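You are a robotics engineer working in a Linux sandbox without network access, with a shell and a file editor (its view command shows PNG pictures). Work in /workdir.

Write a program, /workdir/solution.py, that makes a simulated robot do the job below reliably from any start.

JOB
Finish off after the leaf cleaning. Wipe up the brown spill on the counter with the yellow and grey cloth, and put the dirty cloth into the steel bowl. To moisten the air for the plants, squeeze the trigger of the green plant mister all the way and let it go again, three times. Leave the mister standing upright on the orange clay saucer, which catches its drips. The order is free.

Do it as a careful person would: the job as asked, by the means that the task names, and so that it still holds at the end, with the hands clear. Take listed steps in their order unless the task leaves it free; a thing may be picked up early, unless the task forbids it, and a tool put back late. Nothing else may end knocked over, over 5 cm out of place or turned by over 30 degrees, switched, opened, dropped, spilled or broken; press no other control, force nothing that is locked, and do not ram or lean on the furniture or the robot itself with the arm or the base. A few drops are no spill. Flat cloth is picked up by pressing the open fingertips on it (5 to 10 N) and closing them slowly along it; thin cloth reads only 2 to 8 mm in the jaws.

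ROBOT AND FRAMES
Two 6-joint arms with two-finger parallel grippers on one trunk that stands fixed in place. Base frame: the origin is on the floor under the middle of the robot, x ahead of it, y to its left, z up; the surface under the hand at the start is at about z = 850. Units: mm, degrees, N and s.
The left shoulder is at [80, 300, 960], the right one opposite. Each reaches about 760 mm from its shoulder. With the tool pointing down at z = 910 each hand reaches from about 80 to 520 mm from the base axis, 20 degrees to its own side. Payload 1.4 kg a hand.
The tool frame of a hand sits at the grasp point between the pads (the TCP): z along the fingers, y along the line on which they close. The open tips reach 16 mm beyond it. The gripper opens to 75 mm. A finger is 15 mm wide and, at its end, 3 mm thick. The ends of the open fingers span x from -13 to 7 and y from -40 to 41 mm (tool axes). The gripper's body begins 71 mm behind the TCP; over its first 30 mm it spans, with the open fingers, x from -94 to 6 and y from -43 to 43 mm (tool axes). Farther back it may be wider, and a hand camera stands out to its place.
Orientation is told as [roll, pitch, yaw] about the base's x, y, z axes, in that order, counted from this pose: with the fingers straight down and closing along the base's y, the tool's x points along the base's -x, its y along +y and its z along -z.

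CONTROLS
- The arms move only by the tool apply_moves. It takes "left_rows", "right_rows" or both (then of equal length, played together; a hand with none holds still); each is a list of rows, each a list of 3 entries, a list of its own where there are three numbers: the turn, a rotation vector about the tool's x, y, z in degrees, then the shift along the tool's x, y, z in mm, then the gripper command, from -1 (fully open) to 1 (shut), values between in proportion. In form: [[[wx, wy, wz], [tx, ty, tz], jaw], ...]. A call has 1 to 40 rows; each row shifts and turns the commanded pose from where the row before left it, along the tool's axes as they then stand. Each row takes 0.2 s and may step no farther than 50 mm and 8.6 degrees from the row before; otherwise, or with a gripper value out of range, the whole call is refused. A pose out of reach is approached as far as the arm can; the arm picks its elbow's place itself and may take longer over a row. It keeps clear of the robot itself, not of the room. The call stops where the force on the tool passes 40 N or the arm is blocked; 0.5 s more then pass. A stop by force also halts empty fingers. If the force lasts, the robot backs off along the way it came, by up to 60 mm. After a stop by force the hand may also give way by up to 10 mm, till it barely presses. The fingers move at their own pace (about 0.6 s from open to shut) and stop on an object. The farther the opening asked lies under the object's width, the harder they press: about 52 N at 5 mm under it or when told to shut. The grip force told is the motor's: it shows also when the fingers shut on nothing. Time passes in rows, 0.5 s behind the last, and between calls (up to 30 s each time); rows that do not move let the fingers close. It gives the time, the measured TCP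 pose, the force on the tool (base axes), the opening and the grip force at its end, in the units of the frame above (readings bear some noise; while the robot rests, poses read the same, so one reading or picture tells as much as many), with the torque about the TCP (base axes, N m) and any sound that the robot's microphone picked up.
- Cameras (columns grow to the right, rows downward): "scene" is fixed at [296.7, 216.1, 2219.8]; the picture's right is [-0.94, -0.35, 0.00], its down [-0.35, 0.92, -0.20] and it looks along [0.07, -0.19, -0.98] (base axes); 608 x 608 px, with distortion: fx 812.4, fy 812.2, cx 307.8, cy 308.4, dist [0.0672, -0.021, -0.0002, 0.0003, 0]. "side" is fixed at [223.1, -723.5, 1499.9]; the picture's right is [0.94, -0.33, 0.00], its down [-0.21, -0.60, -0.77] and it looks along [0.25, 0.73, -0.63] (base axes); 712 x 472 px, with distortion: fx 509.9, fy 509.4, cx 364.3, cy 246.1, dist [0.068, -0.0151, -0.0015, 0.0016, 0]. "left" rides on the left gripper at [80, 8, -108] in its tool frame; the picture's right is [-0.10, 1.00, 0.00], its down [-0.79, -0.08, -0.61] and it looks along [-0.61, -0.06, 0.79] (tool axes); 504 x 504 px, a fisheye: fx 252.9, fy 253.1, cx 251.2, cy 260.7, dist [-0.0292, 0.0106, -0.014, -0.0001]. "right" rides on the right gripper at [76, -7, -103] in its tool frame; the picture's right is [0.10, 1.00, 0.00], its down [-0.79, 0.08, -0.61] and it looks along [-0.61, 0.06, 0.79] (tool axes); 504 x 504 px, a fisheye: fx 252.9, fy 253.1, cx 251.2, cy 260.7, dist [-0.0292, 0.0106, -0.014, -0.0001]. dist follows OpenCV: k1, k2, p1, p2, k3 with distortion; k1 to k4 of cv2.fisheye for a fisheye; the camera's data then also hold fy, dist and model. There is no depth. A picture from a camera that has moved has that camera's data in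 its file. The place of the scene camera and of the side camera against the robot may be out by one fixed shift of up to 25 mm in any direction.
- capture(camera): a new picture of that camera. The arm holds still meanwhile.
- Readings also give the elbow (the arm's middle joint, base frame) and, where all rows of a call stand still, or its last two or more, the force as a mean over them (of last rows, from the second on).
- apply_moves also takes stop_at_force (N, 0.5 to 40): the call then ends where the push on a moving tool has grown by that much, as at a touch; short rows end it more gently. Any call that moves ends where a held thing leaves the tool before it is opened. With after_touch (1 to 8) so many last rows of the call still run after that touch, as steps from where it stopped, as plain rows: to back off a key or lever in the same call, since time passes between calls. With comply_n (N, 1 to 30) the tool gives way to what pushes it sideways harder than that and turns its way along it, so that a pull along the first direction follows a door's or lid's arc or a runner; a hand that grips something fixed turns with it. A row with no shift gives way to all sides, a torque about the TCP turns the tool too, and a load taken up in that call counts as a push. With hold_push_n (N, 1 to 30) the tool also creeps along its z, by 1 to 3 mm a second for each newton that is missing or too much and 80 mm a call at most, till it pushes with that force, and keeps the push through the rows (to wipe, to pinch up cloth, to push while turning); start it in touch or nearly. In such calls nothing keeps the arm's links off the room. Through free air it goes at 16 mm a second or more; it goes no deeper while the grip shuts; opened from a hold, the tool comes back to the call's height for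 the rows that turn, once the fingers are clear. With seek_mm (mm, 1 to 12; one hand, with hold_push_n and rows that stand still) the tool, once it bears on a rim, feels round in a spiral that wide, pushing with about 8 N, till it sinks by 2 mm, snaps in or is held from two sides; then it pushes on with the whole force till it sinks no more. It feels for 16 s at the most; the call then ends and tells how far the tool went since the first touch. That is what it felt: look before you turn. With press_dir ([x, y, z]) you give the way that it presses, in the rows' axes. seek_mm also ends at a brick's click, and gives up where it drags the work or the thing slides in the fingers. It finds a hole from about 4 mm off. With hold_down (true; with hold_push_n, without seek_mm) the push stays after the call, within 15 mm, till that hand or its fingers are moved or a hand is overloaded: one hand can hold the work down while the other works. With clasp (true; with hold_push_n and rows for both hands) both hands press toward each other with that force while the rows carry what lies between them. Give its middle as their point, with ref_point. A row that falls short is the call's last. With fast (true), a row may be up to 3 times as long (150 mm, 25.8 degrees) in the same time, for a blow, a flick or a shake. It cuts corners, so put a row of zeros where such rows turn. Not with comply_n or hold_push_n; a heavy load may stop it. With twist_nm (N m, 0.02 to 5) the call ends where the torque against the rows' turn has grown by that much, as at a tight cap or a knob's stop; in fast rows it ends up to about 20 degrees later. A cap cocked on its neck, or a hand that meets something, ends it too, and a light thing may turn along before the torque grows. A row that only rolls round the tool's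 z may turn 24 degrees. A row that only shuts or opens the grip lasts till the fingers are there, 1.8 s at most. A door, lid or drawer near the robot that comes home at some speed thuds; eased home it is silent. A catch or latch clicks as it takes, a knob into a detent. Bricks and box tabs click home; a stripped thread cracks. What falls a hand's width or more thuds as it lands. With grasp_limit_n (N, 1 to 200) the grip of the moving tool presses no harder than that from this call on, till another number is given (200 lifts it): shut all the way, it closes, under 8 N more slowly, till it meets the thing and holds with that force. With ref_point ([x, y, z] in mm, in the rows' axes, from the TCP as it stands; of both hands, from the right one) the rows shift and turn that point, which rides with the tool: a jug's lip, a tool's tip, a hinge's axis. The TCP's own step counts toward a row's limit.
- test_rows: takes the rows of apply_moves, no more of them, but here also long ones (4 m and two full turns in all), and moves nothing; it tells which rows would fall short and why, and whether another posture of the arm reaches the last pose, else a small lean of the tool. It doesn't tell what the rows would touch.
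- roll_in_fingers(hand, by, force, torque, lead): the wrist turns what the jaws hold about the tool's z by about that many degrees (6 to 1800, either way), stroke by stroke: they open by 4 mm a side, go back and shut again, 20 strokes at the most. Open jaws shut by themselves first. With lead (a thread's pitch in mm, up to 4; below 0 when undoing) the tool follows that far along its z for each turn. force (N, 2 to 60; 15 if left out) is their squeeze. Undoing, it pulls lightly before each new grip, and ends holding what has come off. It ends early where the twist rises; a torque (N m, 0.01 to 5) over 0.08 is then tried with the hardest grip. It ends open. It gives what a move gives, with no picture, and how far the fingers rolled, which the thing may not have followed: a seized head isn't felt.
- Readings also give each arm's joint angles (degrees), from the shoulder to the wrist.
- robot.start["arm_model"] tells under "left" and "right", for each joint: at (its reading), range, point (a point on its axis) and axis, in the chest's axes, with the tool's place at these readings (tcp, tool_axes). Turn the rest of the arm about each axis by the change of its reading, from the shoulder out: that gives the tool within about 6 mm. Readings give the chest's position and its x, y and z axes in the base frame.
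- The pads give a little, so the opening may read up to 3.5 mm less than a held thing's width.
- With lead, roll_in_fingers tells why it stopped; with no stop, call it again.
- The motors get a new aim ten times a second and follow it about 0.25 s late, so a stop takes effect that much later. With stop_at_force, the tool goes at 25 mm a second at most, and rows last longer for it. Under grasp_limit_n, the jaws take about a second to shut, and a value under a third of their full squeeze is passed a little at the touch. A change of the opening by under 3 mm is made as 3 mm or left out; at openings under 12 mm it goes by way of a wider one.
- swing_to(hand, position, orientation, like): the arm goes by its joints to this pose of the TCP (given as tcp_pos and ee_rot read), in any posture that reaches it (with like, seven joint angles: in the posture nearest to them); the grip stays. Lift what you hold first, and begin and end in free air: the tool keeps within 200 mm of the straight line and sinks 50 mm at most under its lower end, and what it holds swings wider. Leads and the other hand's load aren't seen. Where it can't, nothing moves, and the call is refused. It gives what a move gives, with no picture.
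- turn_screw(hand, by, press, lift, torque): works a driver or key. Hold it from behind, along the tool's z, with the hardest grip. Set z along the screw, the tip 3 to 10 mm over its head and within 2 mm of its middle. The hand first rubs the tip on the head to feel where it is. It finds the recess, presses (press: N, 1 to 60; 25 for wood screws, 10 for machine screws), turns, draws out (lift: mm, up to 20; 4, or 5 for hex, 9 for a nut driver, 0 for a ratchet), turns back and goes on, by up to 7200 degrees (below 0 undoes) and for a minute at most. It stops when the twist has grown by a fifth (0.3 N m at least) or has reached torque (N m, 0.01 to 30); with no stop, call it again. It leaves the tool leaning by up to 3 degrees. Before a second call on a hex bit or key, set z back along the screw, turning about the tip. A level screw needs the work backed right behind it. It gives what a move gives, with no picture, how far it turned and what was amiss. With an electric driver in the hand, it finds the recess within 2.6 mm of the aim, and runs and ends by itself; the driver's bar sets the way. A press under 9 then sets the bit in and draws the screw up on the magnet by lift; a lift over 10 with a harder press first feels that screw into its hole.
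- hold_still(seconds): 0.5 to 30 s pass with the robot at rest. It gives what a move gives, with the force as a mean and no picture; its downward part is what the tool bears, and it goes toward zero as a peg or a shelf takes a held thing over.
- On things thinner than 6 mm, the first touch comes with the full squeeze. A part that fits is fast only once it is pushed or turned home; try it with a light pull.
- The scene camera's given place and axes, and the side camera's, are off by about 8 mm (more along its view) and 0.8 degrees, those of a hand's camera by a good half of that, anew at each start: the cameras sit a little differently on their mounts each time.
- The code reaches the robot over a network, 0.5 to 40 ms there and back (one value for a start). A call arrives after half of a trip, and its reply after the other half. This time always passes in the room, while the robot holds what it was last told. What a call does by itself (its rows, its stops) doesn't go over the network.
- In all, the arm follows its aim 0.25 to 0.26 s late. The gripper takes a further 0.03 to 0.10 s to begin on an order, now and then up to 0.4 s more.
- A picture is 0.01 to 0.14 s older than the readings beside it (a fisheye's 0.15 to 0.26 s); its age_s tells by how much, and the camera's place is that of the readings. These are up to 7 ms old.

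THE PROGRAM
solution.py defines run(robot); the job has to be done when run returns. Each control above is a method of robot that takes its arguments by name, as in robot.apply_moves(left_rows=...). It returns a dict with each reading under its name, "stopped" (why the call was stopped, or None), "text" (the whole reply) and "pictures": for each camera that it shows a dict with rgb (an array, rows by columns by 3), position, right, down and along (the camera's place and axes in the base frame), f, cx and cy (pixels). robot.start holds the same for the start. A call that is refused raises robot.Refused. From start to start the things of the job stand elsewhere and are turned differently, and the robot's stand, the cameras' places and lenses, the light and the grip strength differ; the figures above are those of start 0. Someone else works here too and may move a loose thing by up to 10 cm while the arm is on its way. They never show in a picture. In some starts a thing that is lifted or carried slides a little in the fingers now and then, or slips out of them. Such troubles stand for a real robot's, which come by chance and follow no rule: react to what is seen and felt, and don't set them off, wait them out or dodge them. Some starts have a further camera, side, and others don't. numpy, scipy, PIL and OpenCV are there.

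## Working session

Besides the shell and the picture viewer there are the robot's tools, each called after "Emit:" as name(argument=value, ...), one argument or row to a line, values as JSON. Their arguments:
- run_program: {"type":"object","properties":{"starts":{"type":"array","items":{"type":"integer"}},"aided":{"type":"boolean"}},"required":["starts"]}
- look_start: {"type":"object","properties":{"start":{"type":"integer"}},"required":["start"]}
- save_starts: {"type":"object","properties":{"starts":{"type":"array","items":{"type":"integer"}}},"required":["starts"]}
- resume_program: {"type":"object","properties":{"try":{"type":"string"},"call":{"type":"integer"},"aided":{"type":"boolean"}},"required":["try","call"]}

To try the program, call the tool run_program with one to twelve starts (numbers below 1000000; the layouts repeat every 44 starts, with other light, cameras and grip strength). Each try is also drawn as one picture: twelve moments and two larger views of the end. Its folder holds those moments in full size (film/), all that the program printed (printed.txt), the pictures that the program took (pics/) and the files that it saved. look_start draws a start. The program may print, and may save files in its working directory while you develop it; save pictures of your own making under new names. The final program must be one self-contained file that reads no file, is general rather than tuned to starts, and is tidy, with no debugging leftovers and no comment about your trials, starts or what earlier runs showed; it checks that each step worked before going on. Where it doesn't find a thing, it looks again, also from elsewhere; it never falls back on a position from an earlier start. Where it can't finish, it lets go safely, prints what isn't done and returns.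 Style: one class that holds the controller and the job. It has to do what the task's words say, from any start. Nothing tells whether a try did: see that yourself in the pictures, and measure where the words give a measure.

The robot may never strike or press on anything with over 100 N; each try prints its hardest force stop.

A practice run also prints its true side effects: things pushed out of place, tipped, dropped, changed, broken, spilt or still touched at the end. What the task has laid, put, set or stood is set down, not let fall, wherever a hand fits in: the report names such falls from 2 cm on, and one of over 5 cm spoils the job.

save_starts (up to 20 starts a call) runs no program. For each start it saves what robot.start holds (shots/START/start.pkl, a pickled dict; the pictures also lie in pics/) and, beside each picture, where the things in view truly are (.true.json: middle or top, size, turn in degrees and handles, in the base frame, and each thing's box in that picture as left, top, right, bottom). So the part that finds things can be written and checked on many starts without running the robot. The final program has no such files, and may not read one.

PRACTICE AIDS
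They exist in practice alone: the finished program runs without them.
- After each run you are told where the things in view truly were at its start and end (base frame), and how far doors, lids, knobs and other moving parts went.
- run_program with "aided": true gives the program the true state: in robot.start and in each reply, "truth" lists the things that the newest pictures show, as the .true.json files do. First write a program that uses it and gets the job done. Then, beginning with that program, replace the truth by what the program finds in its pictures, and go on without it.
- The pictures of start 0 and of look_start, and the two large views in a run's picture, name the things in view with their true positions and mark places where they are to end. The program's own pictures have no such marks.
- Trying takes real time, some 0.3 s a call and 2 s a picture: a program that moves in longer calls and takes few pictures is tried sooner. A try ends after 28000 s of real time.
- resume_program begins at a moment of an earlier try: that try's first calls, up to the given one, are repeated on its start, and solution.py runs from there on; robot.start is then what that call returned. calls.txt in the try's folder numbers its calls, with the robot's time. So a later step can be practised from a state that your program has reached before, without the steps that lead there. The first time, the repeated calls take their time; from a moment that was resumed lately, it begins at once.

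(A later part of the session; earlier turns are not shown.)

Emit:
run_program(
  starts=[113,157,201,69],
  aided=true,
)

```text
start 113: the program ran to its end; ended at 221 s after 165 calls; force stops 0; side effects: none; picture: runs/041_start113/film.png
truly, at the start (base frame, mm): microfibre cloth middle [457.0, 190.0, 856.0], its own corners [[582.0, 112.0, 853.0], [598.0, 179.0, 858.0], [346.0, 129.0, 859.0], [323.0, 117.0, 854.0]], 57% lying open; steel mixing bowl middle [450.0, -220.0, 912.0], turned -90.0 degrees; trigger of the mister middle [660.0, 79.0, 1030.0], turned to -0.0 degrees (shut 0.0, open 20.0); plant mister middle [660.0, 40.0, 931.0], turned -90.0 degrees; plant saucer middle [708.0, -228.0, 864.0], turned 178.0 degrees; mid-height leaf at the front of the middle plant middle [543.0, 451.0, 1011.0], turned to 0.0 degrees (shut 0.0, open 55.0); wilted leaf middle [608.0, 420.0, 975.0], turned -90.0 degrees; largest low leaf at the front of the middle plant middle [560.0, 486.0, 988.0], turned to 0.0 degrees (shut 0.0, open 55.0); long leaf of the back plant middle [630.0, 280.0, 1054.0], turned to 0.4 degrees (shut 0.0, open 55.0); low leaf at the front right of the left plant middle [380.0, 609.0, 952.0], turned to 0.5 degrees (shut 0.0, open 55.0); dark leaf of the left plant middle [501.0, 563.0, 1040.0], turned to 0.8 degrees (shut 0.0, open 55.0); mid-height leaf at the front right of the middle p middle [624.0, 410.0, 1004.0], turned to 0.3 degrees (shut 0.0, open 55.0); stalk of the mid-height leaf at the front of the m middle [595.0, 479.0, 1003.0], turned to 0.1 degrees (shut 0.0, open -45.0); high leaf at the front of the middle plant middle [569.0, 521.0, 1029.0], turned to 0.1 degrees (shut 0.0, open 55.0);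 second largest low leaf at the front of the middle middle [578.0, 513.0, 982.0], turned to -0.0 degrees (shut 0.0, open 55.0); stalk of the largest low leaf at the front of the  middle [602.0, 488.0, 979.0], turned to 0.0 degrees (shut 0.0, open -45.0)
truly, at the end (base frame, mm): microfibre cloth middle [425.0, -229.0, 888.0], its own corners [[398.0, -202.0, 862.0], [408.0, -264.0, 864.0], [360.0, -193.0, 909.0], [379.0, -176.0, 888.0]], 19% lying open; steel mixing bowl middle [450.0, -220.0, 912.0], turned -90.0 degrees; trigger of the mister middle [675.0, -208.0, 1038.0], turned to -0.0 degrees (shut 0.0, open 20.0); plant mister middle [704.0, -234.0, 939.0], turned -41.0 degrees; plant saucer middle [708.0, -228.0, 864.0], turned 178.0 degrees; mid-height leaf at the front of the middle plant middle [543.0, 451.0, 1011.0], turned to 0.0 degrees (shut 0.0, open 55.0); low leaf at the front right of the left plant middle [380.0, 609.0, 952.0], turned to 0.5 degrees (shut 0.0, open 55.0); wilted leaf middle [608.0, 420.0, 975.0], turned -90.0 degrees; mid-height leaf at the front right of the middle p middle [624.0, 410.0, 1004.0], turned to 0.3 degrees (shut 0.0, open 55.0); long leaf of the back plant middle [630.0, 280.0, 1054.0], turned to 0.4 degrees (shut 0.0, open 55.0); larger mid-height leaf at the front left of the ba middle [672.0, 370.0, 1028.0], turned to 0.1 degrees (shut 0.0, open 55.0); larger high leaf at the front left of the back pla middle [707.0, 383.0, 1074.0], turned to 0.0 degrees (shut 0.0, open 55.0); silver dragon alocasia in the purple pot middle [655.0, 485.0, 912.0], turned -90.0 degrees; stalk of the long leaf of the back plant middle [722.0, 287.0, 1033.0], turned to 0.1 degrees (shut 0.0, open -45.0); low leaf at the front of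 the back plant middle [718.0, 320.0, 951.0], turned to 0.0 degrees (shut 0.0, open 55.0); smaller high leaf at the front of the back plant middle [744.0, 312.0, 1122.0], turned to 0.3 degrees (shut 0.0, open 55.0)
truly, parts that move: trigger of the mister turns from 0 (shut) to 20 (open) degrees: -0 at the start, -0 to 20 on the way, -0 at the end; mid-height leaf at the front of the middle plant turns from 0 (shut) to 55 (open) degrees: 0 at the start, 0 to 0 on the way, 0 at the end; largest low leaf at the front of the middle plant turns from 0 (shut) to 55 (open) degrees: 0 at the start, 0 to 0 on the way, 0 at the end; long leaf of the back plant turns from 0 (shut) to 55 (open) degrees: 0.4 at the start, 0.4 to 0.4 on the way, 0.4 at the end; low leaf at the front right of the left plant turns from 0 (shut) to 55 (open) degrees: 0.5 at the start, 0.5 to 0.5 on the way, 0.5 at the end; dark leaf of the left plant turns from 0 (shut) to 55 (open) degrees: 0.8 at the start, 0.8 to 0.8 on the way, 0.8 at the end; mid-height leaf at the front right of the middle p turns from 0 (shut) to 55 (open) degrees: 0.3 at the start, 0.3 to 0.3 on the way, 0.3 at the end; stalk of the mid-height leaf at the front of the m turns from 0 (shut) to -45 (open) degrees: 0.1 at the start, 0.1 to 0.1 on the way, 0.1 at the end
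calls 165 t 220.3 cpu 20 clicks 3 stops [(78, 'stopped in row 11 (right hand)')] reach [] heard []

start 157: the program ran to its end; ended at 210 s after 164 calls; force stops 0; side effects: none; picture: runs/041_start157/film.png
truly, at the start (base frame, mm): microfibre cloth middle [457.0, 190.0, 856.0], its own corners [[582.0, 112.0, 853.0], [598.0, 179.0, 858.0], [346.0, 129.0, 859.0], [323.0, 117.0, 854.0]], 57% lying open; steel mixing bowl middle [450.0, -220.0, 912.0], turned -90.0 degrees; trigger of the mister middle [660.0, 79.0, 1030.0], turned to -0.0 degrees (shut 0.0, open 20.0); plant mister middle [660.0, 40.0, 931.0], turned -90.0 degrees; plant saucer middle [708.0, -228.0, 864.0], turned 178.0 degrees; mid-height leaf at the front of the middle plant middle [543.0, 451.0, 1011.0], turned to 0.0 degrees (shut 0.0, open 55.0); wilted leaf middle [608.0, 420.0, 975.0], turned -90.0 degrees; largest low leaf at the front of the middle plant middle [560.0, 486.0, 988.0], turned to 0.0 degrees (shut 0.0, open 55.0); long leaf of the back plant middle [630.0, 280.0, 1054.0], turned to 0.4 degrees (shut 0.0, open 55.0); dark leaf of the left plant middle [501.0, 563.0, 1040.0], turned to 0.8 degrees (shut 0.0, open 55.0); low leaf at the front right of the left plant middle [380.0, 609.0, 952.0], turned to 0.5 degrees (shut 0.0, open 55.0); mid-height leaf at the front right of the middle p middle [624.0, 410.0, 1004.0], turned to 0.3 degrees (shut 0.0, open 55.0); stalk of the mid-height leaf at the front of the m middle [595.0, 479.0, 1003.0], turned to 0.1 degrees (shut 0.0, open -45.0); high leaf at the front of the middle plant middle [569.0, 521.0, 1029.0], turned to 0.1 degrees (shut 0.0, open 55.0); second largest low leaf at the front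 of the middle middle [578.0, 513.0, 982.0], turned to -0.0 degrees (shut 0.0, open 55.0); stalk of the largest low leaf at the front of the  middle [602.0, 488.0, 979.0], turned to 0.0 degrees (shut 0.0, open -45.0)
truly, at the end (base frame, mm): microfibre cloth middle [424.0, -224.0, 888.0], its own corners [[403.0, -281.0, 881.0], [415.0, -283.0, 880.0], [386.0, -165.0, 897.0], [405.0, -163.0, 877.0]], 19% lying open; steel mixing bowl middle [450.0, -220.0, 912.0], turned -90.0 degrees; trigger of the mister middle [676.0, -204.0, 1038.0], turned to -0.0 degrees (shut 0.0, open 20.0); plant mister middle [706.0, -230.0, 939.0], turned -42.0 degrees; plant saucer middle [708.0, -228.0, 864.0], turned 178.0 degrees; mid-height leaf at the front of the middle plant middle [543.0, 451.0, 1011.0], turned to 0.0 degrees (shut 0.0, open 55.0); dark leaf of the left plant middle [501.0, 563.0, 1040.0], turned to 0.8 degrees (shut 0.0, open 55.0); mid-height leaf at the front right of the left pla middle [439.0, 631.0, 1027.0], turned to 0.0 degrees (shut 0.0, open 55.0); high leaf at the front of the middle plant middle [569.0, 521.0, 1029.0], turned to 0.1 degrees (shut 0.0, open 55.0); wilted leaf middle [608.0, 420.0, 975.0], turned -90.0 degrees; stalk of the mid-height leaf at the front of the m middle [595.0, 479.0, 1003.0], turned to 0.1 degrees (shut 0.0, open -45.0); smaller high leaf at the front of the left plant middle [386.0, 683.0, 1077.0], turned to 0.1 degrees (shut 0.0, open 55.0); mid-height leaf at the front right of the middle p middle [624.0, 410.0, 1004.0], turned to 0.3 degrees (shut 0.0, open 55.0); long leaf of the back plant middle [630.0, 280.0, 1054.0], turned to 0.4 degrees (shut 0.0, open 55.0); stalk of the high leaf at the front of the middle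  middle [609.0, 504.0, 1004.0], turned to 0.0 degrees (shut 0.0, open -45.0); high leaf at the front right of the middle plant middle [635.0, 455.0, 1031.0], turned to 0.0 degrees (shut 0.0, open 55.0)
truly, parts that move: trigger of the mister turns from 0 (shut) to 20 (open) degrees: -0 at the start, -0 to 20 on the way, -0 at the end; mid-height leaf at the front of the middle plant turns from 0 (shut) to 55 (open) degrees: 0 at the start, 0 to 0 on the way, 0 at the end; largest low leaf at the front of the middle plant turns from 0 (shut) to 55 (open) degrees: 0 at the start, 0 to 0 on the way, 0 at the end; long leaf of the back plant turns from 0 (shut) to 55 (open) degrees: 0.4 at the start, 0.4 to 0.4 on the way, 0.4 at the end; dark leaf of the left plant turns from 0 (shut) to 55 (open) degrees: 0.8 at the start, 0.8 to 0.8 on the way, 0.8 at the end; low leaf at the front right of the left plant turns from 0 (shut) to 55 (open) degrees: 0.5 at the start, 0.5 to 0.5 on the way, 0.5 at the end; mid-height leaf at the front right of the middle p turns from 0 (shut) to 55 (open) degrees: 0.3 at the start, 0.3 to 0.3 on the way, 0.3 at the end; stalk of the mid-height leaf at the front of the m turns from 0 (shut) to -45 (open) degrees: 0.1 at the start, 0.1 to 0.1 on the way, 0.1 at the end
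calls 164 t 209.6 cpu 20 clicks 3 stops [(117, 'stopped in row 10 (left hand):')] reach [] heard []

start 201: the program ran to its end; ended at 230 s after 161 calls; force stops 0; side effects: none; picture: runs/041_start201/film.png
truly, at the start (base frame, mm): microfibre cloth middle [457.0, 190.0, 856.0], its own corners [[582.0, 112.0, 853.0], [598.0, 179.0, 858.0], [346.0, 129.0, 859.0], [323.0, 117.0, 854.0]], 57% lying open; steel mixing bowl middle [450.0, -220.0, 912.0], turned -90.0 degrees; trigger of the mister middle [660.0, 79.0, 1030.0], turned to -0.0 degrees (shut 0.0, open 20.0); plant mister middle [660.0, 40.0, 931.0], turned -90.0 degrees; plant saucer middle [708.0, -228.0, 864.0], turned 178.0 degrees; mid-height leaf at the front of the middle plant middle [543.0, 451.0, 1011.0], turned to 0.0 degrees (shut 0.0, open 55.0); wilted leaf middle [608.0, 420.0, 975.0], turned -90.0 degrees; largest low leaf at the front of the middle plant middle [560.0, 486.0, 988.0], turned to 0.0 degrees (shut 0.0, open 55.0); long leaf of the back plant middle [630.0, 280.0, 1054.0], turned to 0.4 degrees (shut 0.0, open 55.0); dark leaf of the left plant middle [501.0, 563.0, 1040.0], turned to 0.8 degrees (shut 0.0, open 55.0); low leaf at the front right of the left plant middle [380.0, 609.0, 952.0], turned to 0.5 degrees (shut 0.0, open 55.0); mid-height leaf at the front right of the middle p middle [624.0, 410.0, 1004.0], turned to 0.3 degrees (shut 0.0, open 55.0); stalk of the mid-height leaf at the front of the m middle [595.0, 479.0, 1003.0], turned to 0.1 degrees (shut 0.0, open -45.0); high leaf at the front of the middle plant middle [569.0, 521.0, 1029.0], turned to 0.1 degrees (shut 0.0, open 55.0); second largest low leaf at the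 front of the middle middle [578.0, 513.0, 982.0], turned to -0.0 degrees (shut 0.0, open 55.0); stalk of the largest low leaf at the front of the  middle [602.0, 488.0, 979.0], turned to 0.0 degrees (shut 0.0, open -45.0)
truly, at the end (base frame, mm): microfibre cloth middle [427.0, -229.0, 889.0], its own corners [[430.0, -279.0, 865.0], [420.0, -251.0, 861.0], [396.0, -164.0, 891.0], [401.0, -161.0, 881.0]], 18% lying open; steel mixing bowl middle [450.0, -220.0, 912.0], turned -90.0 degrees; trigger of the mister middle [680.0, -201.0, 1038.0], turned to -0.0 degrees (shut 0.0, open 20.0); plant mister middle [708.0, -228.0, 939.0], turned -43.0 degrees; plant saucer middle [708.0, -228.0, 864.0], turned 178.0 degrees; mid-height leaf at the front of the middle plant middle [543.0, 451.0, 1011.0], turned to 0.0 degrees (shut 0.0, open 55.0); dark leaf of the left plant middle [501.0, 563.0, 1040.0], turned to 0.8 degrees (shut 0.0, open 55.0); low leaf at the front right of the left plant middle [380.0, 609.0, 952.0], turned to 0.5 degrees (shut 0.0, open 55.0); mid-height leaf at the front right of the left pla middle [439.0, 631.0, 1027.0], turned to 0.0 degrees (shut 0.0, open 55.0); wilted leaf middle [608.0, 420.0, 975.0], turned -90.0 degrees; high leaf at the front of the middle plant middle [569.0, 521.0, 1029.0], turned to 0.1 degrees (shut 0.0, open 55.0); stalk of the mid-height leaf at the front of the m middle [595.0, 479.0, 1003.0], turned to 0.1 degrees (shut 0.0, open -45.0); second largest low leaf at the front of the middle middle [578.0, 513.0, 982.0], turned to -0.0 degrees (shut 0.0, open 55.0); mid-height leaf at the front right of the middle p middle [624.0, 410.0, 1004.0], turned to 0.3 degrees (shut 0.0, open 55.0); smaller high leaf at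 the front of the left plant middle [386.0, 683.0, 1077.0], turned to 0.1 degrees (shut 0.0, open 55.0); long leaf of the back plant middle [630.0, 280.0, 1054.0], turned to 0.4 degrees (shut 0.0, open 55.0)
truly, parts that move: trigger of the mister turns from 0 (shut) to 20 (open) degrees: -0 at the start, -0 to 20 on the way, -0 at the end; mid-height leaf at the front of the middle plant turns from 0 (shut) to 55 (open) degrees: 0 at the start, 0 to 0 on the way, 0 at the end; largest low leaf at the front of the middle plant turns from 0 (shut) to 55 (open) degrees: 0 at the start, 0 to 0 on the way, 0 at the end; long leaf of the back plant turns from 0 (shut) to 55 (open) degrees: 0.4 at the start, 0.4 to 0.4 on the way, 0.4 at the end; dark leaf of the left plant turns from 0 (shut) to 55 (open) degrees: 0.8 at the start, 0.8 to 0.8 on the way, 0.8 at the end; low leaf at the front right of the left plant turns from 0 (shut) to 55 (open) degrees: 0.5 at the start, 0.5 to 0.5 on the way, 0.5 at the end; mid-height leaf at the front right of the middle p turns from 0 (shut) to 55 (open) degrees: 0.3 at the start, 0.3 to 0.3 on the way, 0.3 at the end; stalk of the mid-height leaf at the front of the m turns from 0 (shut) to -45 (open) degrees: 0.1 at the start, 0.1 to 0.1 on the way, 0.1 at the end
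calls 161 t 229.4 cpu 36 clicks 3 stops [(72, 'stopped in row 12 (right hand)'), (79, 'stopped in row 5 (right hand):'), (84, 'stopped in row 6 (right hand):')] reach [] heard []

start 69: the program ran to its end; ended at 204 s after 156 calls; force stops 0; side effects: none; picture: runs/041_start69/film.png
truly, at the start (base frame, mm): microfibre cloth middle [457.0, 190.0, 856.0], its own corners [[582.0, 112.0, 853.0], [598.0, 179.0, 858.0], [346.0, 129.0, 859.0], [323.0, 117.0, 854.0]], 57% lying open; steel mixing bowl middle [450.0, -220.0, 912.0], turned -90.0 degrees; trigger of the mister middle [660.0, 79.0, 1030.0], turned to -0.0 degrees (shut 0.0, open 20.0); plant mister middle [660.0, 40.0, 931.0], turned -90.0 degrees; plant saucer middle [708.0, -228.0, 864.0], turned 178.0 degrees; mid-height leaf at the front of the middle plant middle [543.0, 451.0, 1011.0], turned to 0.0 degrees (shut 0.0, open 55.0); wilted leaf middle [608.0, 420.0, 975.0], turned -90.0 degrees; largest low leaf at the front of the middle plant middle [560.0, 486.0, 988.0], turned to 0.0 degrees (shut 0.0, open 55.0); long leaf of the back plant middle [630.0, 280.0, 1054.0], turned to 0.4 degrees (shut 0.0, open 55.0); dark leaf of the left plant middle [501.0, 563.0, 1040.0], turned to 0.8 degrees (shut 0.0, open 55.0); low leaf at the front right of the left plant middle [380.0, 609.0, 952.0], turned to 0.5 degrees (shut 0.0, open 55.0); mid-height leaf at the front right of the middle p middle [624.0, 410.0, 1004.0], turned to 0.3 degrees (shut 0.0, open 55.0); stalk of the mid-height leaf at the front of the m middle [595.0, 479.0, 1003.0], turned to 0.1 degrees (shut 0.0, open -45.0); high leaf at the front of the middle plant middle [569.0, 521.0, 1029.0],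 turned to 0.1 degrees (shut 0.0, open 55.0); second largest low leaf at the front of the middle middle [578.0, 513.0, 982.0], turned to -0.0 degrees (shut 0.0, open 55.0); stalk of the largest low leaf at the front of the  middle [602.0, 488.0, 979.0], turned to 0.0 degrees (shut 0.0, open -45.0)
truly, at the end (base frame, mm): microfibre cloth middle [421.0, -223.0, 887.0], its own corners [[408.0, -263.0, 863.0], [404.0, -247.0, 865.0], [393.0, -154.0, 898.0], [378.0, -200.0, 881.0]], 17% lying open; steel mixing bowl middle [450.0, -220.0, 912.0], turned -90.0 degrees; trigger of the mister middle [669.0, -201.0, 1038.0], turned to -0.0 degrees (shut 0.0, open 20.0); plant mister middle [699.0, -226.0, 939.0], turned -40.0 degrees; plant saucer middle [708.0, -228.0, 864.0], turned 178.0 degrees; mid-height leaf at the front of the middle plant middle [543.0, 451.0, 1011.0], turned to 0.0 degrees (shut 0.0, open 55.0); dark leaf of the left plant middle [501.0, 563.0, 1040.0], turned to 0.8 degrees (shut 0.0, open 55.0); low leaf at the front right of the left plant middle [380.0, 609.0, 952.0], turned to 0.5 degrees (shut 0.0, open 55.0); largest low leaf at the front of the middle plant middle [560.0, 486.0, 988.0], turned to 0.0 degrees (shut 0.0, open 55.0); mid-height leaf at the front right of the left pla middle [439.0, 631.0, 1027.0], turned to 0.0 degrees (shut 0.0, open 55.0); wilted leaf middle [608.0, 420.0, 975.0], turned -90.0 degrees; high leaf at the front of the middle plant middle [569.0, 521.0, 1029.0], turned to 0.1 degrees (shut 0.0, open 55.0); stalk of the mid-height leaf at the front of the m middle [595.0, 479.0, 1003.0], turned to 0.1 degrees (shut 0.0, open -45.0); second largest low leaf at the front of the middle middle [578.0, 513.0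, 982.0], turned to -0.0 degrees (shut 0.0, open 55.0); mid-height leaf at the front right of the middle p middle [624.0, 410.0, 1004.0], turned to 0.3 degrees (shut 0.0, open 55.0); smaller high leaf at the front of the left plant middle [386.0, 683.0, 1077.0], turned to 0.1 degrees (shut 0.0, open 55.0)
truly, parts that move: trigger of the mister turns from 0 (shut) to 20 (open) degrees: -0 at the start, -0 to 20 on the way, -0 at the end; mid-height leaf at the front of the middle plant turns from 0 (shut) to 55 (open) degrees: 0 at the start, 0 to 0 on the way, 0 at the end; largest low leaf at the front of the middle plant turns from 0 (shut) to 55 (open) degrees: 0 at the start, 0 to 0 on the way, 0 at the end; long leaf of the back plant turns from 0 (shut) to 55 (open) degrees: 0.4 at the start, 0.4 to 0.4 on the way, 0.4 at the end; dark leaf of the left plant turns from 0 (shut) to 55 (open) degrees: 0.8 at the start, 0.8 to 0.8 on the way, 0.8 at the end; low leaf at the front right of the left plant turns from 0 (shut) to 55 (open) degrees: 0.5 at the start, 0.5 to 0.5 on the way, 0.5 at the end; mid-height leaf at the front right of the middle p turns from 0 (shut) to 55 (open) degrees: 0.3 at the start, 0.3 to 0.3 on the way, 0.3 at the end; stalk of the mid-height leaf at the front of the m turns from 0 (shut) to -45 (open) degrees: 0.1 at the start, 0.1 to 0.1 on the way, 0.1 at the end
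calls 156 t 203.6 cpu 22 clicks 3 stops [] reach [] heard []
```

```bash
cd /workdir && python dev/sm.py 041; cp -r src dev/src_ctx10a; cat src/10_geometry.py src/20_camera.py src/30_models.py src/40_find.py
```

```text
041_start113 calls 165 approaches 2 lifts 1 pinches 2
   #78 hoist stopped in row 11 (right hand): the arm was blocked; the commanded pose is now the measured one
041_start157 calls 164 approaches 2 lifts 1 pinches 2
   #117 pinch_cloth stopped in row 10 (left hand): the held thing left the tool; the commanded pose is now the measured one
041_start201 calls 161 approaches 2 lifts 1 pinches 2
   #72 hoist stopped in row 12 (right hand): the arm was blocked; the commanded pose is now the measured one
   #79 hoist stopped in row 5 (right hand): the arm was blocked; the commanded pose is now the measured one
   #84 hoist stopped in row 6 (right hand): the arm was blocked; the commanded pose is now the measured one
041_start69 calls 156 approaches 2 lifts 1 pinches 2
    # ----------------------------------------------------------------- geometry

    @staticmethod
    def unit(vectors):
        vectors = np.asarray(vectors, float)
        return vectors / np.maximum(np.linalg.norm(vectors, axis=-1, keepdims=True), 1e-9)

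    @staticmethod
    def dot(a, b):
        return (a * b).sum(-1, keepdims=True)

    @staticmethod
    def turn(vector):
        """Rotation matrix of a rotation vector in degrees."""
        return Rotation.from_rotvec(np.asarray(vector, float), degrees=True).as_matrix()

    @staticmethod
    def turn_vector(matrix):
        return Rotation.from_matrix(matrix).as_rotvec(degrees=True)

    @staticmethod
    def attitude(roll, pitch, yaw):
        """Tool axes (as columns) for an orientation as the robot tells it."""
        return Rotation.from_euler('xyz', [roll, pitch, yaw], degrees=True).as_matrix() @ np.diag([-1.0, 1, -1])

    @staticmethod
    def lathe(profile, count=24):
        """Corners of a round part with this (height, radius) profile."""
        angles = np.arange(count) * 2 * np.pi / count
        return np.vstack([np.c_[r * np.cos(angles), r * np.sin(angles), np.full(count, h)] for h, r in profile])

    @staticmethod
    def prism(profile, half_width):
        """Corners of a flat-sided part with this (x, z) profile."""
        return np.array([[x, side * half_width, z] for x, z in profile for side in (-1, 1)], float)

    # ------------------------------------------------------------------ cameras

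    @staticmethod
    def project(pic, points):
        """Pixels of base-frame points."""
        axes = np.array([pic['right'], pic['down'], pic['along']])
        x, y, z = np.moveaxis((np.asarray(points, float) - pic['position']) @ axes.T, -1, 0)
        k = pic.get('dist', np.zeros(5))
        if pic.get('model') == 'fisheye':
            radius = np.maximum(np.hypot(x, y), 1e-9)
            angle = np.minimum(np.arctan2(radius, z), 1.35)
            gain = angle * np.polyval([k[3], k[2], k[1], k[0], 1], angle ** 2) / radius
            u, v = x * gain, y * gain
        else:
            a, b = x / np.maximum(z, 1), y / np.maximum(z, 1)
            r2 = np.minimum(a * a + b * b, 2.0)
            gain = np.polyval([k[4], k[1], k[0], 1], r2)
            u = a * gain + 2 * k[2] * a * b + k[3] * (r2 + 2 * a * a)
            v = b * gain + 2 * k[3] * a * b + k[2] * (r2 + 2 * b * b)
        return np.stack([pic['cx'] + pic['f'] * u, pic['cy'] + pic.get('fy', pic['f']) * v], -1)

    @staticmethod
    def in_view(pic, pixels, margin=2):
        """Which pixels lie in the lit part of the picture."""
        rows, columns = pic['rgb'].shape[:2]
        u, v = pixels[..., 0], pixels[..., 1]
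        seen = (u > margin) & (v > margin) & (u < columns - 1 - margin) & (v < rows - 1 - margin)
        if pic.get('model') == 'fisheye':
            seen &= np.hypot(u - pic['cx'], v - pic['cy']) < FISHEYE_RIM * pic['f'] - margin
        return seen

    @staticmethod
    def sample(image, pixels):
        """Bilinear values of a one-channel image."""
        return ndimage.map_coordinates(image, [pixels[..., 1], pixels[..., 0]], order=1, mode='nearest')

    @classmethod
    def silhouette(cls, eye, parts, others=(), spacing=3.0):
        """Points round the union of convex parts as seen from eye, and the edge's direction at each.

        Stretches that overlap one of the other parts are left out.
        """
        ahead = cls.unit(np.vstack(parts).mean(0) - eye)
        across = cls.unit(np.cross(ahead, np.eye(3)[np.argmin(abs(ahead))]))
        plane = np.array([across, np.cross(ahead, across)]).T

        def flat(points):
            return (points - eye) @ plane / np.maximum((points - eye) @ ahead, 5)[:, None]

        hulls = [ConvexHull(flat(part)) for part in [*parts, *others]]
        found = []
        for part, hull in zip(parts, hulls):
            loop = part[np.r_[hull.vertices, hull.vertices[0]]]
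            steps = np.diff(loop, axis=0)
            ends = np.cumsum(np.linalg.norm(steps, axis=1))
            marks = np.arange(spacing / 2, ends[-1], spacing)
            index = np.searchsorted(ends, marks)
            along = cls.unit(steps[index])
            points = loop[index + 1] - along * (ends[index] - marks)[:, None]
            slack = 1.0 / np.linalg.norm(points - eye, axis=1)
            free = np.ones(len(points), bool)
            for other in hulls:
                if other is not hull:
                    free &= (flat(points) @ other.equations[:, :2].T + other.equations[:, 2]).max(1) > slack
            found.append(np.hstack([points, along])[free])
        found = np.vstack(found)
        return found[:, :3], found[:, 3:]

    def edge_profiles(self, pic, image, points, along, reach):
        """How sharply the image falls outward across the edges, up to reach pixels off them."""
        pixels = self.project(pic, points)
        tangent = self.unit(self.project(pic, points + 0.5 * along) - pixels)
        normal = np.c_[tangent[:, 1], -tangent[:, 0]]
        offsets = np.arange(-reach - 2, reach + 2.01, 0.5)
        grid = pixels[:, None] + offsets[:, None] * normal[:, None]
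        values = sum(self.sample(image, grid + side * tangent[:, None]) for side in (-1, 0, 1)) / 3
        fall = -2 * ndimage.gaussian_filter1d(values, 1.6, axis=1, order=1, mode='nearest')
        return pixels, normal, offsets[3:-3], (fall * self.in_view(pic, grid, 4))[:, 3:-3]

    def fit_model(self, pic, layers, pose, slack, reaches, others=()):
        """Move a model till its outline lies on the picture's edges.

        layers: pairs of an image and the convex parts that are bright in it.
        slack: how far the pose may plausibly be off (mm along, degrees about the base's axes).
        others: base-frame parts that may hide the model.
        Returns the pose, the share of the outline that found its edge, and their strength.
        """
        slack = np.asarray(slack, float)

        def moved(x):
            return pose[0] + x[:3] * slack[:3], self.turn(x[3:] * slack[3:]) @ pose[1]

        def misses(x):
            origin, axes = moved(x)
            return ((self.project(pic, model @ axes.T + origin) - goal) * normal).sum(1)

        x = np.zeros(6)
        for reach in reaches:
            origin, axes = moved(x)
            eye = (pic['position'] - origin) @ axes
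            found = []
            for image, parts in layers:
                if image is None:
                    continue
                rest = [part for _, more in layers if more is not parts for part in more]
                rest += [(part - origin) @ axes for part in others]
                points, along = self.silhouette(eye, parts, rest)
                pixels, normal, offsets, fall = self.edge_profiles(
                    pic, image, points @ axes.T + origin, along @ axes.T, reach)
                best = 1 + np.argmax((fall * (1 - 0.4 * (offsets / reach) ** 2))[:, 1:-1], axis=1)
                before, peak, after = (fall[np.arange(len(best)), best + i] for i in (-1, 0, 1))
                fine = np.clip(0.25 * (after - before) / np.maximum(2 * peak - before - after, 1e-6), -0.5, 0.5)
                goal = pixels + (offsets[best] + fine)[:, None] * normal
                found.append(np.c_[points, goal, normal, peak][self.in_view(pic, pixels, 5)])
            found = np.vstack(found)
            if len(found) < 12:
                return pose, 0.0, 0.0
            model, goal, normal, peak = found[:, :3], found[:, 3:5], found[:, 5:7], found[:, 7]
            trust = np.clip(peak / max(0.5 * np.percentile(peak, 75), EDGE_FLOOR), 0, 1)
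            for _ in range(4):
                miss = misses(x)
                weight = trust / (1 + (miss / (0.3 * reach)) ** 2)
                jacobian = np.array([misses(x + 1e-3 * step) - miss for step in np.eye(6)]).T / 1e-3
                x -= np.linalg.solve(jacobian.T @ (weight[:, None] * jacobian) + np.eye(6),
                                     jacobian.T @ (weight * miss) + x)
        good = (abs(misses(x)) < 1.2) & (peak > EDGE_FLOOR)
        return moved(x), good.mean(), float((peak * good).mean())

    # ------------------------------------------------------------------- shapes

    @classmethod
    def mister_parts(cls):
        """The mister's green parts, its label and its white head: x toward the nozzle, z up from the foot."""
        green = [cls.lathe([(0, 30.5), (3, 33), (33, 33)], 32),
                 cls.lathe([(89, 33), (101, 33), (106, 31.8), (141.5, 12)], 32),
                 cls.lathe([(141.5, 12), (162, 12)]),
                 cls.lathe([(162, 14.5), (181, 14.5)]),
                 cls.lathe([(181, 10.5), (194, 10.5)]),
                 cls.prism([(31, 200), (39, 200), (46, 175), (39.5, 175)], 6),
                 cls.prism([(46, 175), (39.5, 175), (38.5, 155), (43.5, 155)], 6),
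                 cls.prism([(44, 205), (57, 205), (57, 221), (44, 221)], 8)]
        label = [cls.lathe([(33, 33), (89, 33)], 32)]
        head = [cls.prism([(43, 203), (43, 221), (39, 223), (-26, 221), (-33, 215), (-37, 200),
                           (-17, 193), (11, 193)], 12),
                cls.prism([(-37, 200), (-40, 185), (-35, 178), (-17, 193)], 12)]
        return green, label, head

    @staticmethod
    def finger_parts(opening):
        """The fingers in the tool frame, and the block that they stand on."""
        fingers = []
        face = opening / 2
        for side in (-1, 1):
            sections = [[[6, side * face, z], [6, side * (face + thick), z],
                         [back, side * face, z], [back, side * (face + 1), z]]
                        for z, back, thick in FINGER_SECTIONS]
            fingers += [np.array(a + b, float) for a, b in zip(sections, sections[1:])]
        block = np.array(list(itertools.product((-90, 8), (-25 - face, 25 + face), (-35, -70))), float)
        return fingers, [block]

    # ----------------------------------------------------------- finding things

    def plan_view(self, pic, image, height, unseen=0.0):
        """The image laid out on the plan, as if all in it were at this height over the counter."""
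        pixels = self.project(pic, np.dstack([PLAN, np.full(PLAN.shape[:2], COUNTER + height)])).astype(np.float32)
        view = cv2.remap(image.astype(np.float32), pixels[..., 0], pixels[..., 1], cv2.INTER_LINEAR)
        view[~self.in_view(pic, pixels)] = unseen
        return view

    def balanced(self, pic):
        """The picture's colours, scaled so that the bare counter has 1 in each."""
        if 'balanced' not in pic:
            rgb = cv2.GaussianBlur(pic['rgb'].astype(np.float32), (0, 0), 0.7)
            middle = (abs(PLAN[..., 0] - 600) < 230) & (abs(PLAN[..., 1]) < 300)
            colours = self.plan_view(pic, rgb, 0)[middle]
            light = colours.min(1)
            pale = colours[(light >= 0.6 * np.percentile(light, 90)) & (light >= 0.6 * colours.max(1))]
            pic['balanced'] = rgb / np.maximum(np.median(pale, 0) if len(pale) else rgb.mean((0, 1)), 1)
        return pic['balanced']

    @staticmethod
    def greenness(rgb):
        rgb = rgb.astype(np.float32)
        return rgb[..., 1] - 0.9 * rgb[..., 0] - 0.25 * rgb[..., 2]

    @staticmethod
    def blobs(mask, least_area):
        """The connected patches of a plan mask with at least that many square mm, largest first."""
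        labels, count = ndimage.label(mask)
        areas = np.bincount(labels.ravel(), minlength=count + 1)[1:] * PLAN_STEP ** 2
        return [labels == 1 + i for i in np.argsort(-areas) if areas[i] >= least_area]

    def find_round(self, pic, image, height, radius, inner, outer):
        """Middle and contrast of the circle where the image is highest just inside against just outside."""
        reach = int((radius + outer[1]) / PLAN_STEP) + 1
        beyond = np.hypot(*np.mgrid[-reach:reach + 1, -reach:reach + 1]) * PLAN_STEP - radius
        inside, outside = (((beyond >= low) & (beyond <= high)).astype(np.float32) for low, high in (inner, outer))
        score = cv2.filter2D(self.plan_view(pic, image, height), -1, inside / inside.sum() - outside / outside.sum(),
                             borderType=cv2.BORDER_REPLICATE)
        score[PLAN[..., 0] < 300] = 0
        peak = np.unravel_index(np.argmax(score), score.shape)
        top = (score > 0.93 * score[peak]) & (np.linalg.norm(PLAN - PLAN[peak], axis=-1) < 15)
        return np.r_[PLAN[top].mean(0), COUNTER] if top.any() else None, score[peak]

    def find_saucer(self, pic):
        red, green, _ = np.moveaxis(self.balanced(pic), -1, 0)
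        orange = np.clip(((red - green) / (red + green + 0.1) - 0.08) / 0.12, 0, 1)
        middle, contrast = self.find_round(pic, orange, SAUCER_HEIGHT, SAUCER_RADIUS, (-12, -1), (1, 12))
        return middle if contrast > 0.35 else None

    def find_bowl(self, pic):
        dark = np.clip((0.8 - self.balanced(pic).max(-1)) / 0.3, 0, 1)
        middle, contrast = self.find_round(pic, dark, BOWL_HEIGHT, BOWL_RADIUS, (-18, -7), (-4, 8))
        return middle if contrast > 0.3 else None

    def match_model(self, pic, layers, pose, ways, reach):
        """Slide a model along two ways, up to reach pixels, to where the picture speaks most for it.

        layers: from back to front, pairs of evidence (an image from -1 to 1, or None) and convex parts.
        Returns the evidence summed under the model, its mean, and the pose.
        """
        origin, axes = pose
        outlines = [[self.project(pic, part @ axes.T + origin) for part in parts] for _, parts in layers]
        corners = np.vstack(sum(outlines, []))
        low = np.floor(corners.min(0))
        size = np.minimum(np.ceil(corners.max(0) - low).astype(int) + 1, 900)
        canvas = np.zeros(size[::-1], np.uint8)
        for number, group in enumerate(outlines, 1):
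            for outline in group:
                hull = cv2.convexHull(((outline - low) * 16).astype(np.int32))
                cv2.fillConvexPoly(canvas, hull, number, shift=4)
        score, area = 0, 1
        for number, (evidence, _) in enumerate(layers, 1):
            if evidence is not None:
                window = cv2.warpAffine(evidence, np.c_[np.eye(2), reach - low], tuple(size + 2 * reach))
                score = score + cv2.matchTemplate(window, (canvas == number).astype(np.float32), cv2.TM_CCORR)
                area += (canvas == number).sum()
        _, total, _, place = cv2.minMaxLoc(score)
        middle = origin + 120 * axes[:, 2]
        rates = (self.project(pic, middle + ways) - self.project(pic, middle)).T
        return total, total / area, (origin + np.linalg.solve(rates, np.subtract(place, reach)) @ ways, axes)

    def match_mister(self, pic, pose, reach, head_only=False):
        """Match the mister, or just its head and nozzle, in a picture from above."""
        if 'green' not in pic:
            pic['green'] = np.clip((self.greenness(self.balanced(pic)) - 0.02) / 0.12, -1, 1)
            blue = self.balanced(pic)[..., 2]
            around = cv2.medianBlur((100 * np.where(blue < 0.7, 0.95, np.minimum(blue, 2))).astype(np.uint8), 61) / 100
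            pic['white'] = np.clip((blue / around - 1.1) / 0.1, -1, 1).astype(np.float32)
        body, label, head = self.mister_parts()
        top = self.prism([(43, 219), (39, 223), (-26, 221), (-31, 217)], 11)
        layers = [(pic['green'], body[:1]), (None, label), (pic['green'], body[1:-1]),
                  (pic['green'], body[-1:]), (None, head), (pic['white'], [top])]
        return self.match_model(pic, layers[3:] if head_only else layers, pose, np.eye(3)[:2], reach)

    def find_mister(self, pic):
        """Pose of the upright mister in a picture from above, or None."""
        green = self.plan_view(pic, self.greenness(self.balanced(pic)), 100) > 0.1
        matches = [self.match_mister(pic, (np.r_[PLAN[blob].mean(0), COUNTER], self.turn(yaw * UP)), 25)
                   for blob in self.blobs(green, 600)[:3] for yaw in range(0, 360, 12)]
        if not matches:
            return None
        foot, axes = max(matches, key=lambda match: match[0])[2]
        _, share, pose = max((self.match_mister(pic, (foot, self.turn(yaw * UP) @ axes), 5)
                              for yaw in range(-10, 11, 2)), key=lambda match: match[0])
        self.dbg = share
        return pose if share > 0.5 else None

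    def find_leaves(self, pic):
        """On the plan, how far each place is from the plants' leaves; None till the mister can be told from them."""
        if self.mister is None:
            return None
        red, green, blue = np.moveaxis(cv2.GaussianBlur(self.balanced(pic), (0, 0), 1.5), -1, 0)
        leafy = self.plan_view(pic, (green > 1.12 * red + 0.01) & (green > 1.03 * blue), LEAF_HEIGHT) > 0.5
        leafy &= np.linalg.norm(PLAN - self.mister[0][:2], axis=-1) > 110
        leafy = ndimage.binary_opening(ndimage.binary_closing(leafy, iterations=2), iterations=3)
        return ndimage.distance_transform_edt(~leafy) * PLAN_STEP if leafy.any() else None

    def find_cloth(self, pic, near=None):
        """Plan points of the cloth's yellow face, and of its grey one where little yellow shows, or None."""
        red, green, blue = np.moveaxis(self.balanced(pic), -1, 0)
        yellow = (np.minimum(red, green) - blue > 0.15 * green + 0.05) & (green > 0.95 * red) & (red > 0.7 * green)
        grey = (blue - np.maximum(red, green) > 0.16 * blue + 0.01) & (red > 0.85 * green) & (blue < 1)
        for faces, least_area in ((yellow, 8000), (yellow | grey, 2500)):
            shown = ndimage.binary_closing(self.plan_view(pic, faces, 10) > 0.5, iterations=2) & (PLAN[..., 0] > 300)
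            for patch in self.blobs(ndimage.binary_opening(shown, iterations=2), least_area):
                if near is None or np.linalg.norm(PLAN[patch] - near[:2], axis=1).min() < 60:
                    return PLAN[patch]
        return None

    def brownness(self, pic):
        """On the plan, how much browner than the bare counter each place is; not a number where it is hidden."""
        red, green, blue = np.moveaxis(self.plan_view(pic, self.balanced(pic), 0), -1, 0)
        warmth = (red - blue) / (red + blue + 0.05)
        redness = (red - green) / (red + green + 0.05)
        plain = (green > 0.4) & (redness > 0.1 * warmth - 0.03) & (redness < 0.5 * warmth + 0.03)
        plain &= (warmth > -0.08) & (warmth < 0.27)
        return np.where(plain, warmth, np.nan)

    def find_spill(self, pic):
        """Plan mask of the spill with the drops round it, or None."""
        brown = ndimage.binary_opening(self.brownness(pic) > 0.06) & (PLAN[..., 0] > 300)
        patches = self.blobs(ndimage.binary_opening(brown, iterations=3), 900)
        return brown & ndimage.binary_dilation(patches[0], iterations=10) if patches else None
```

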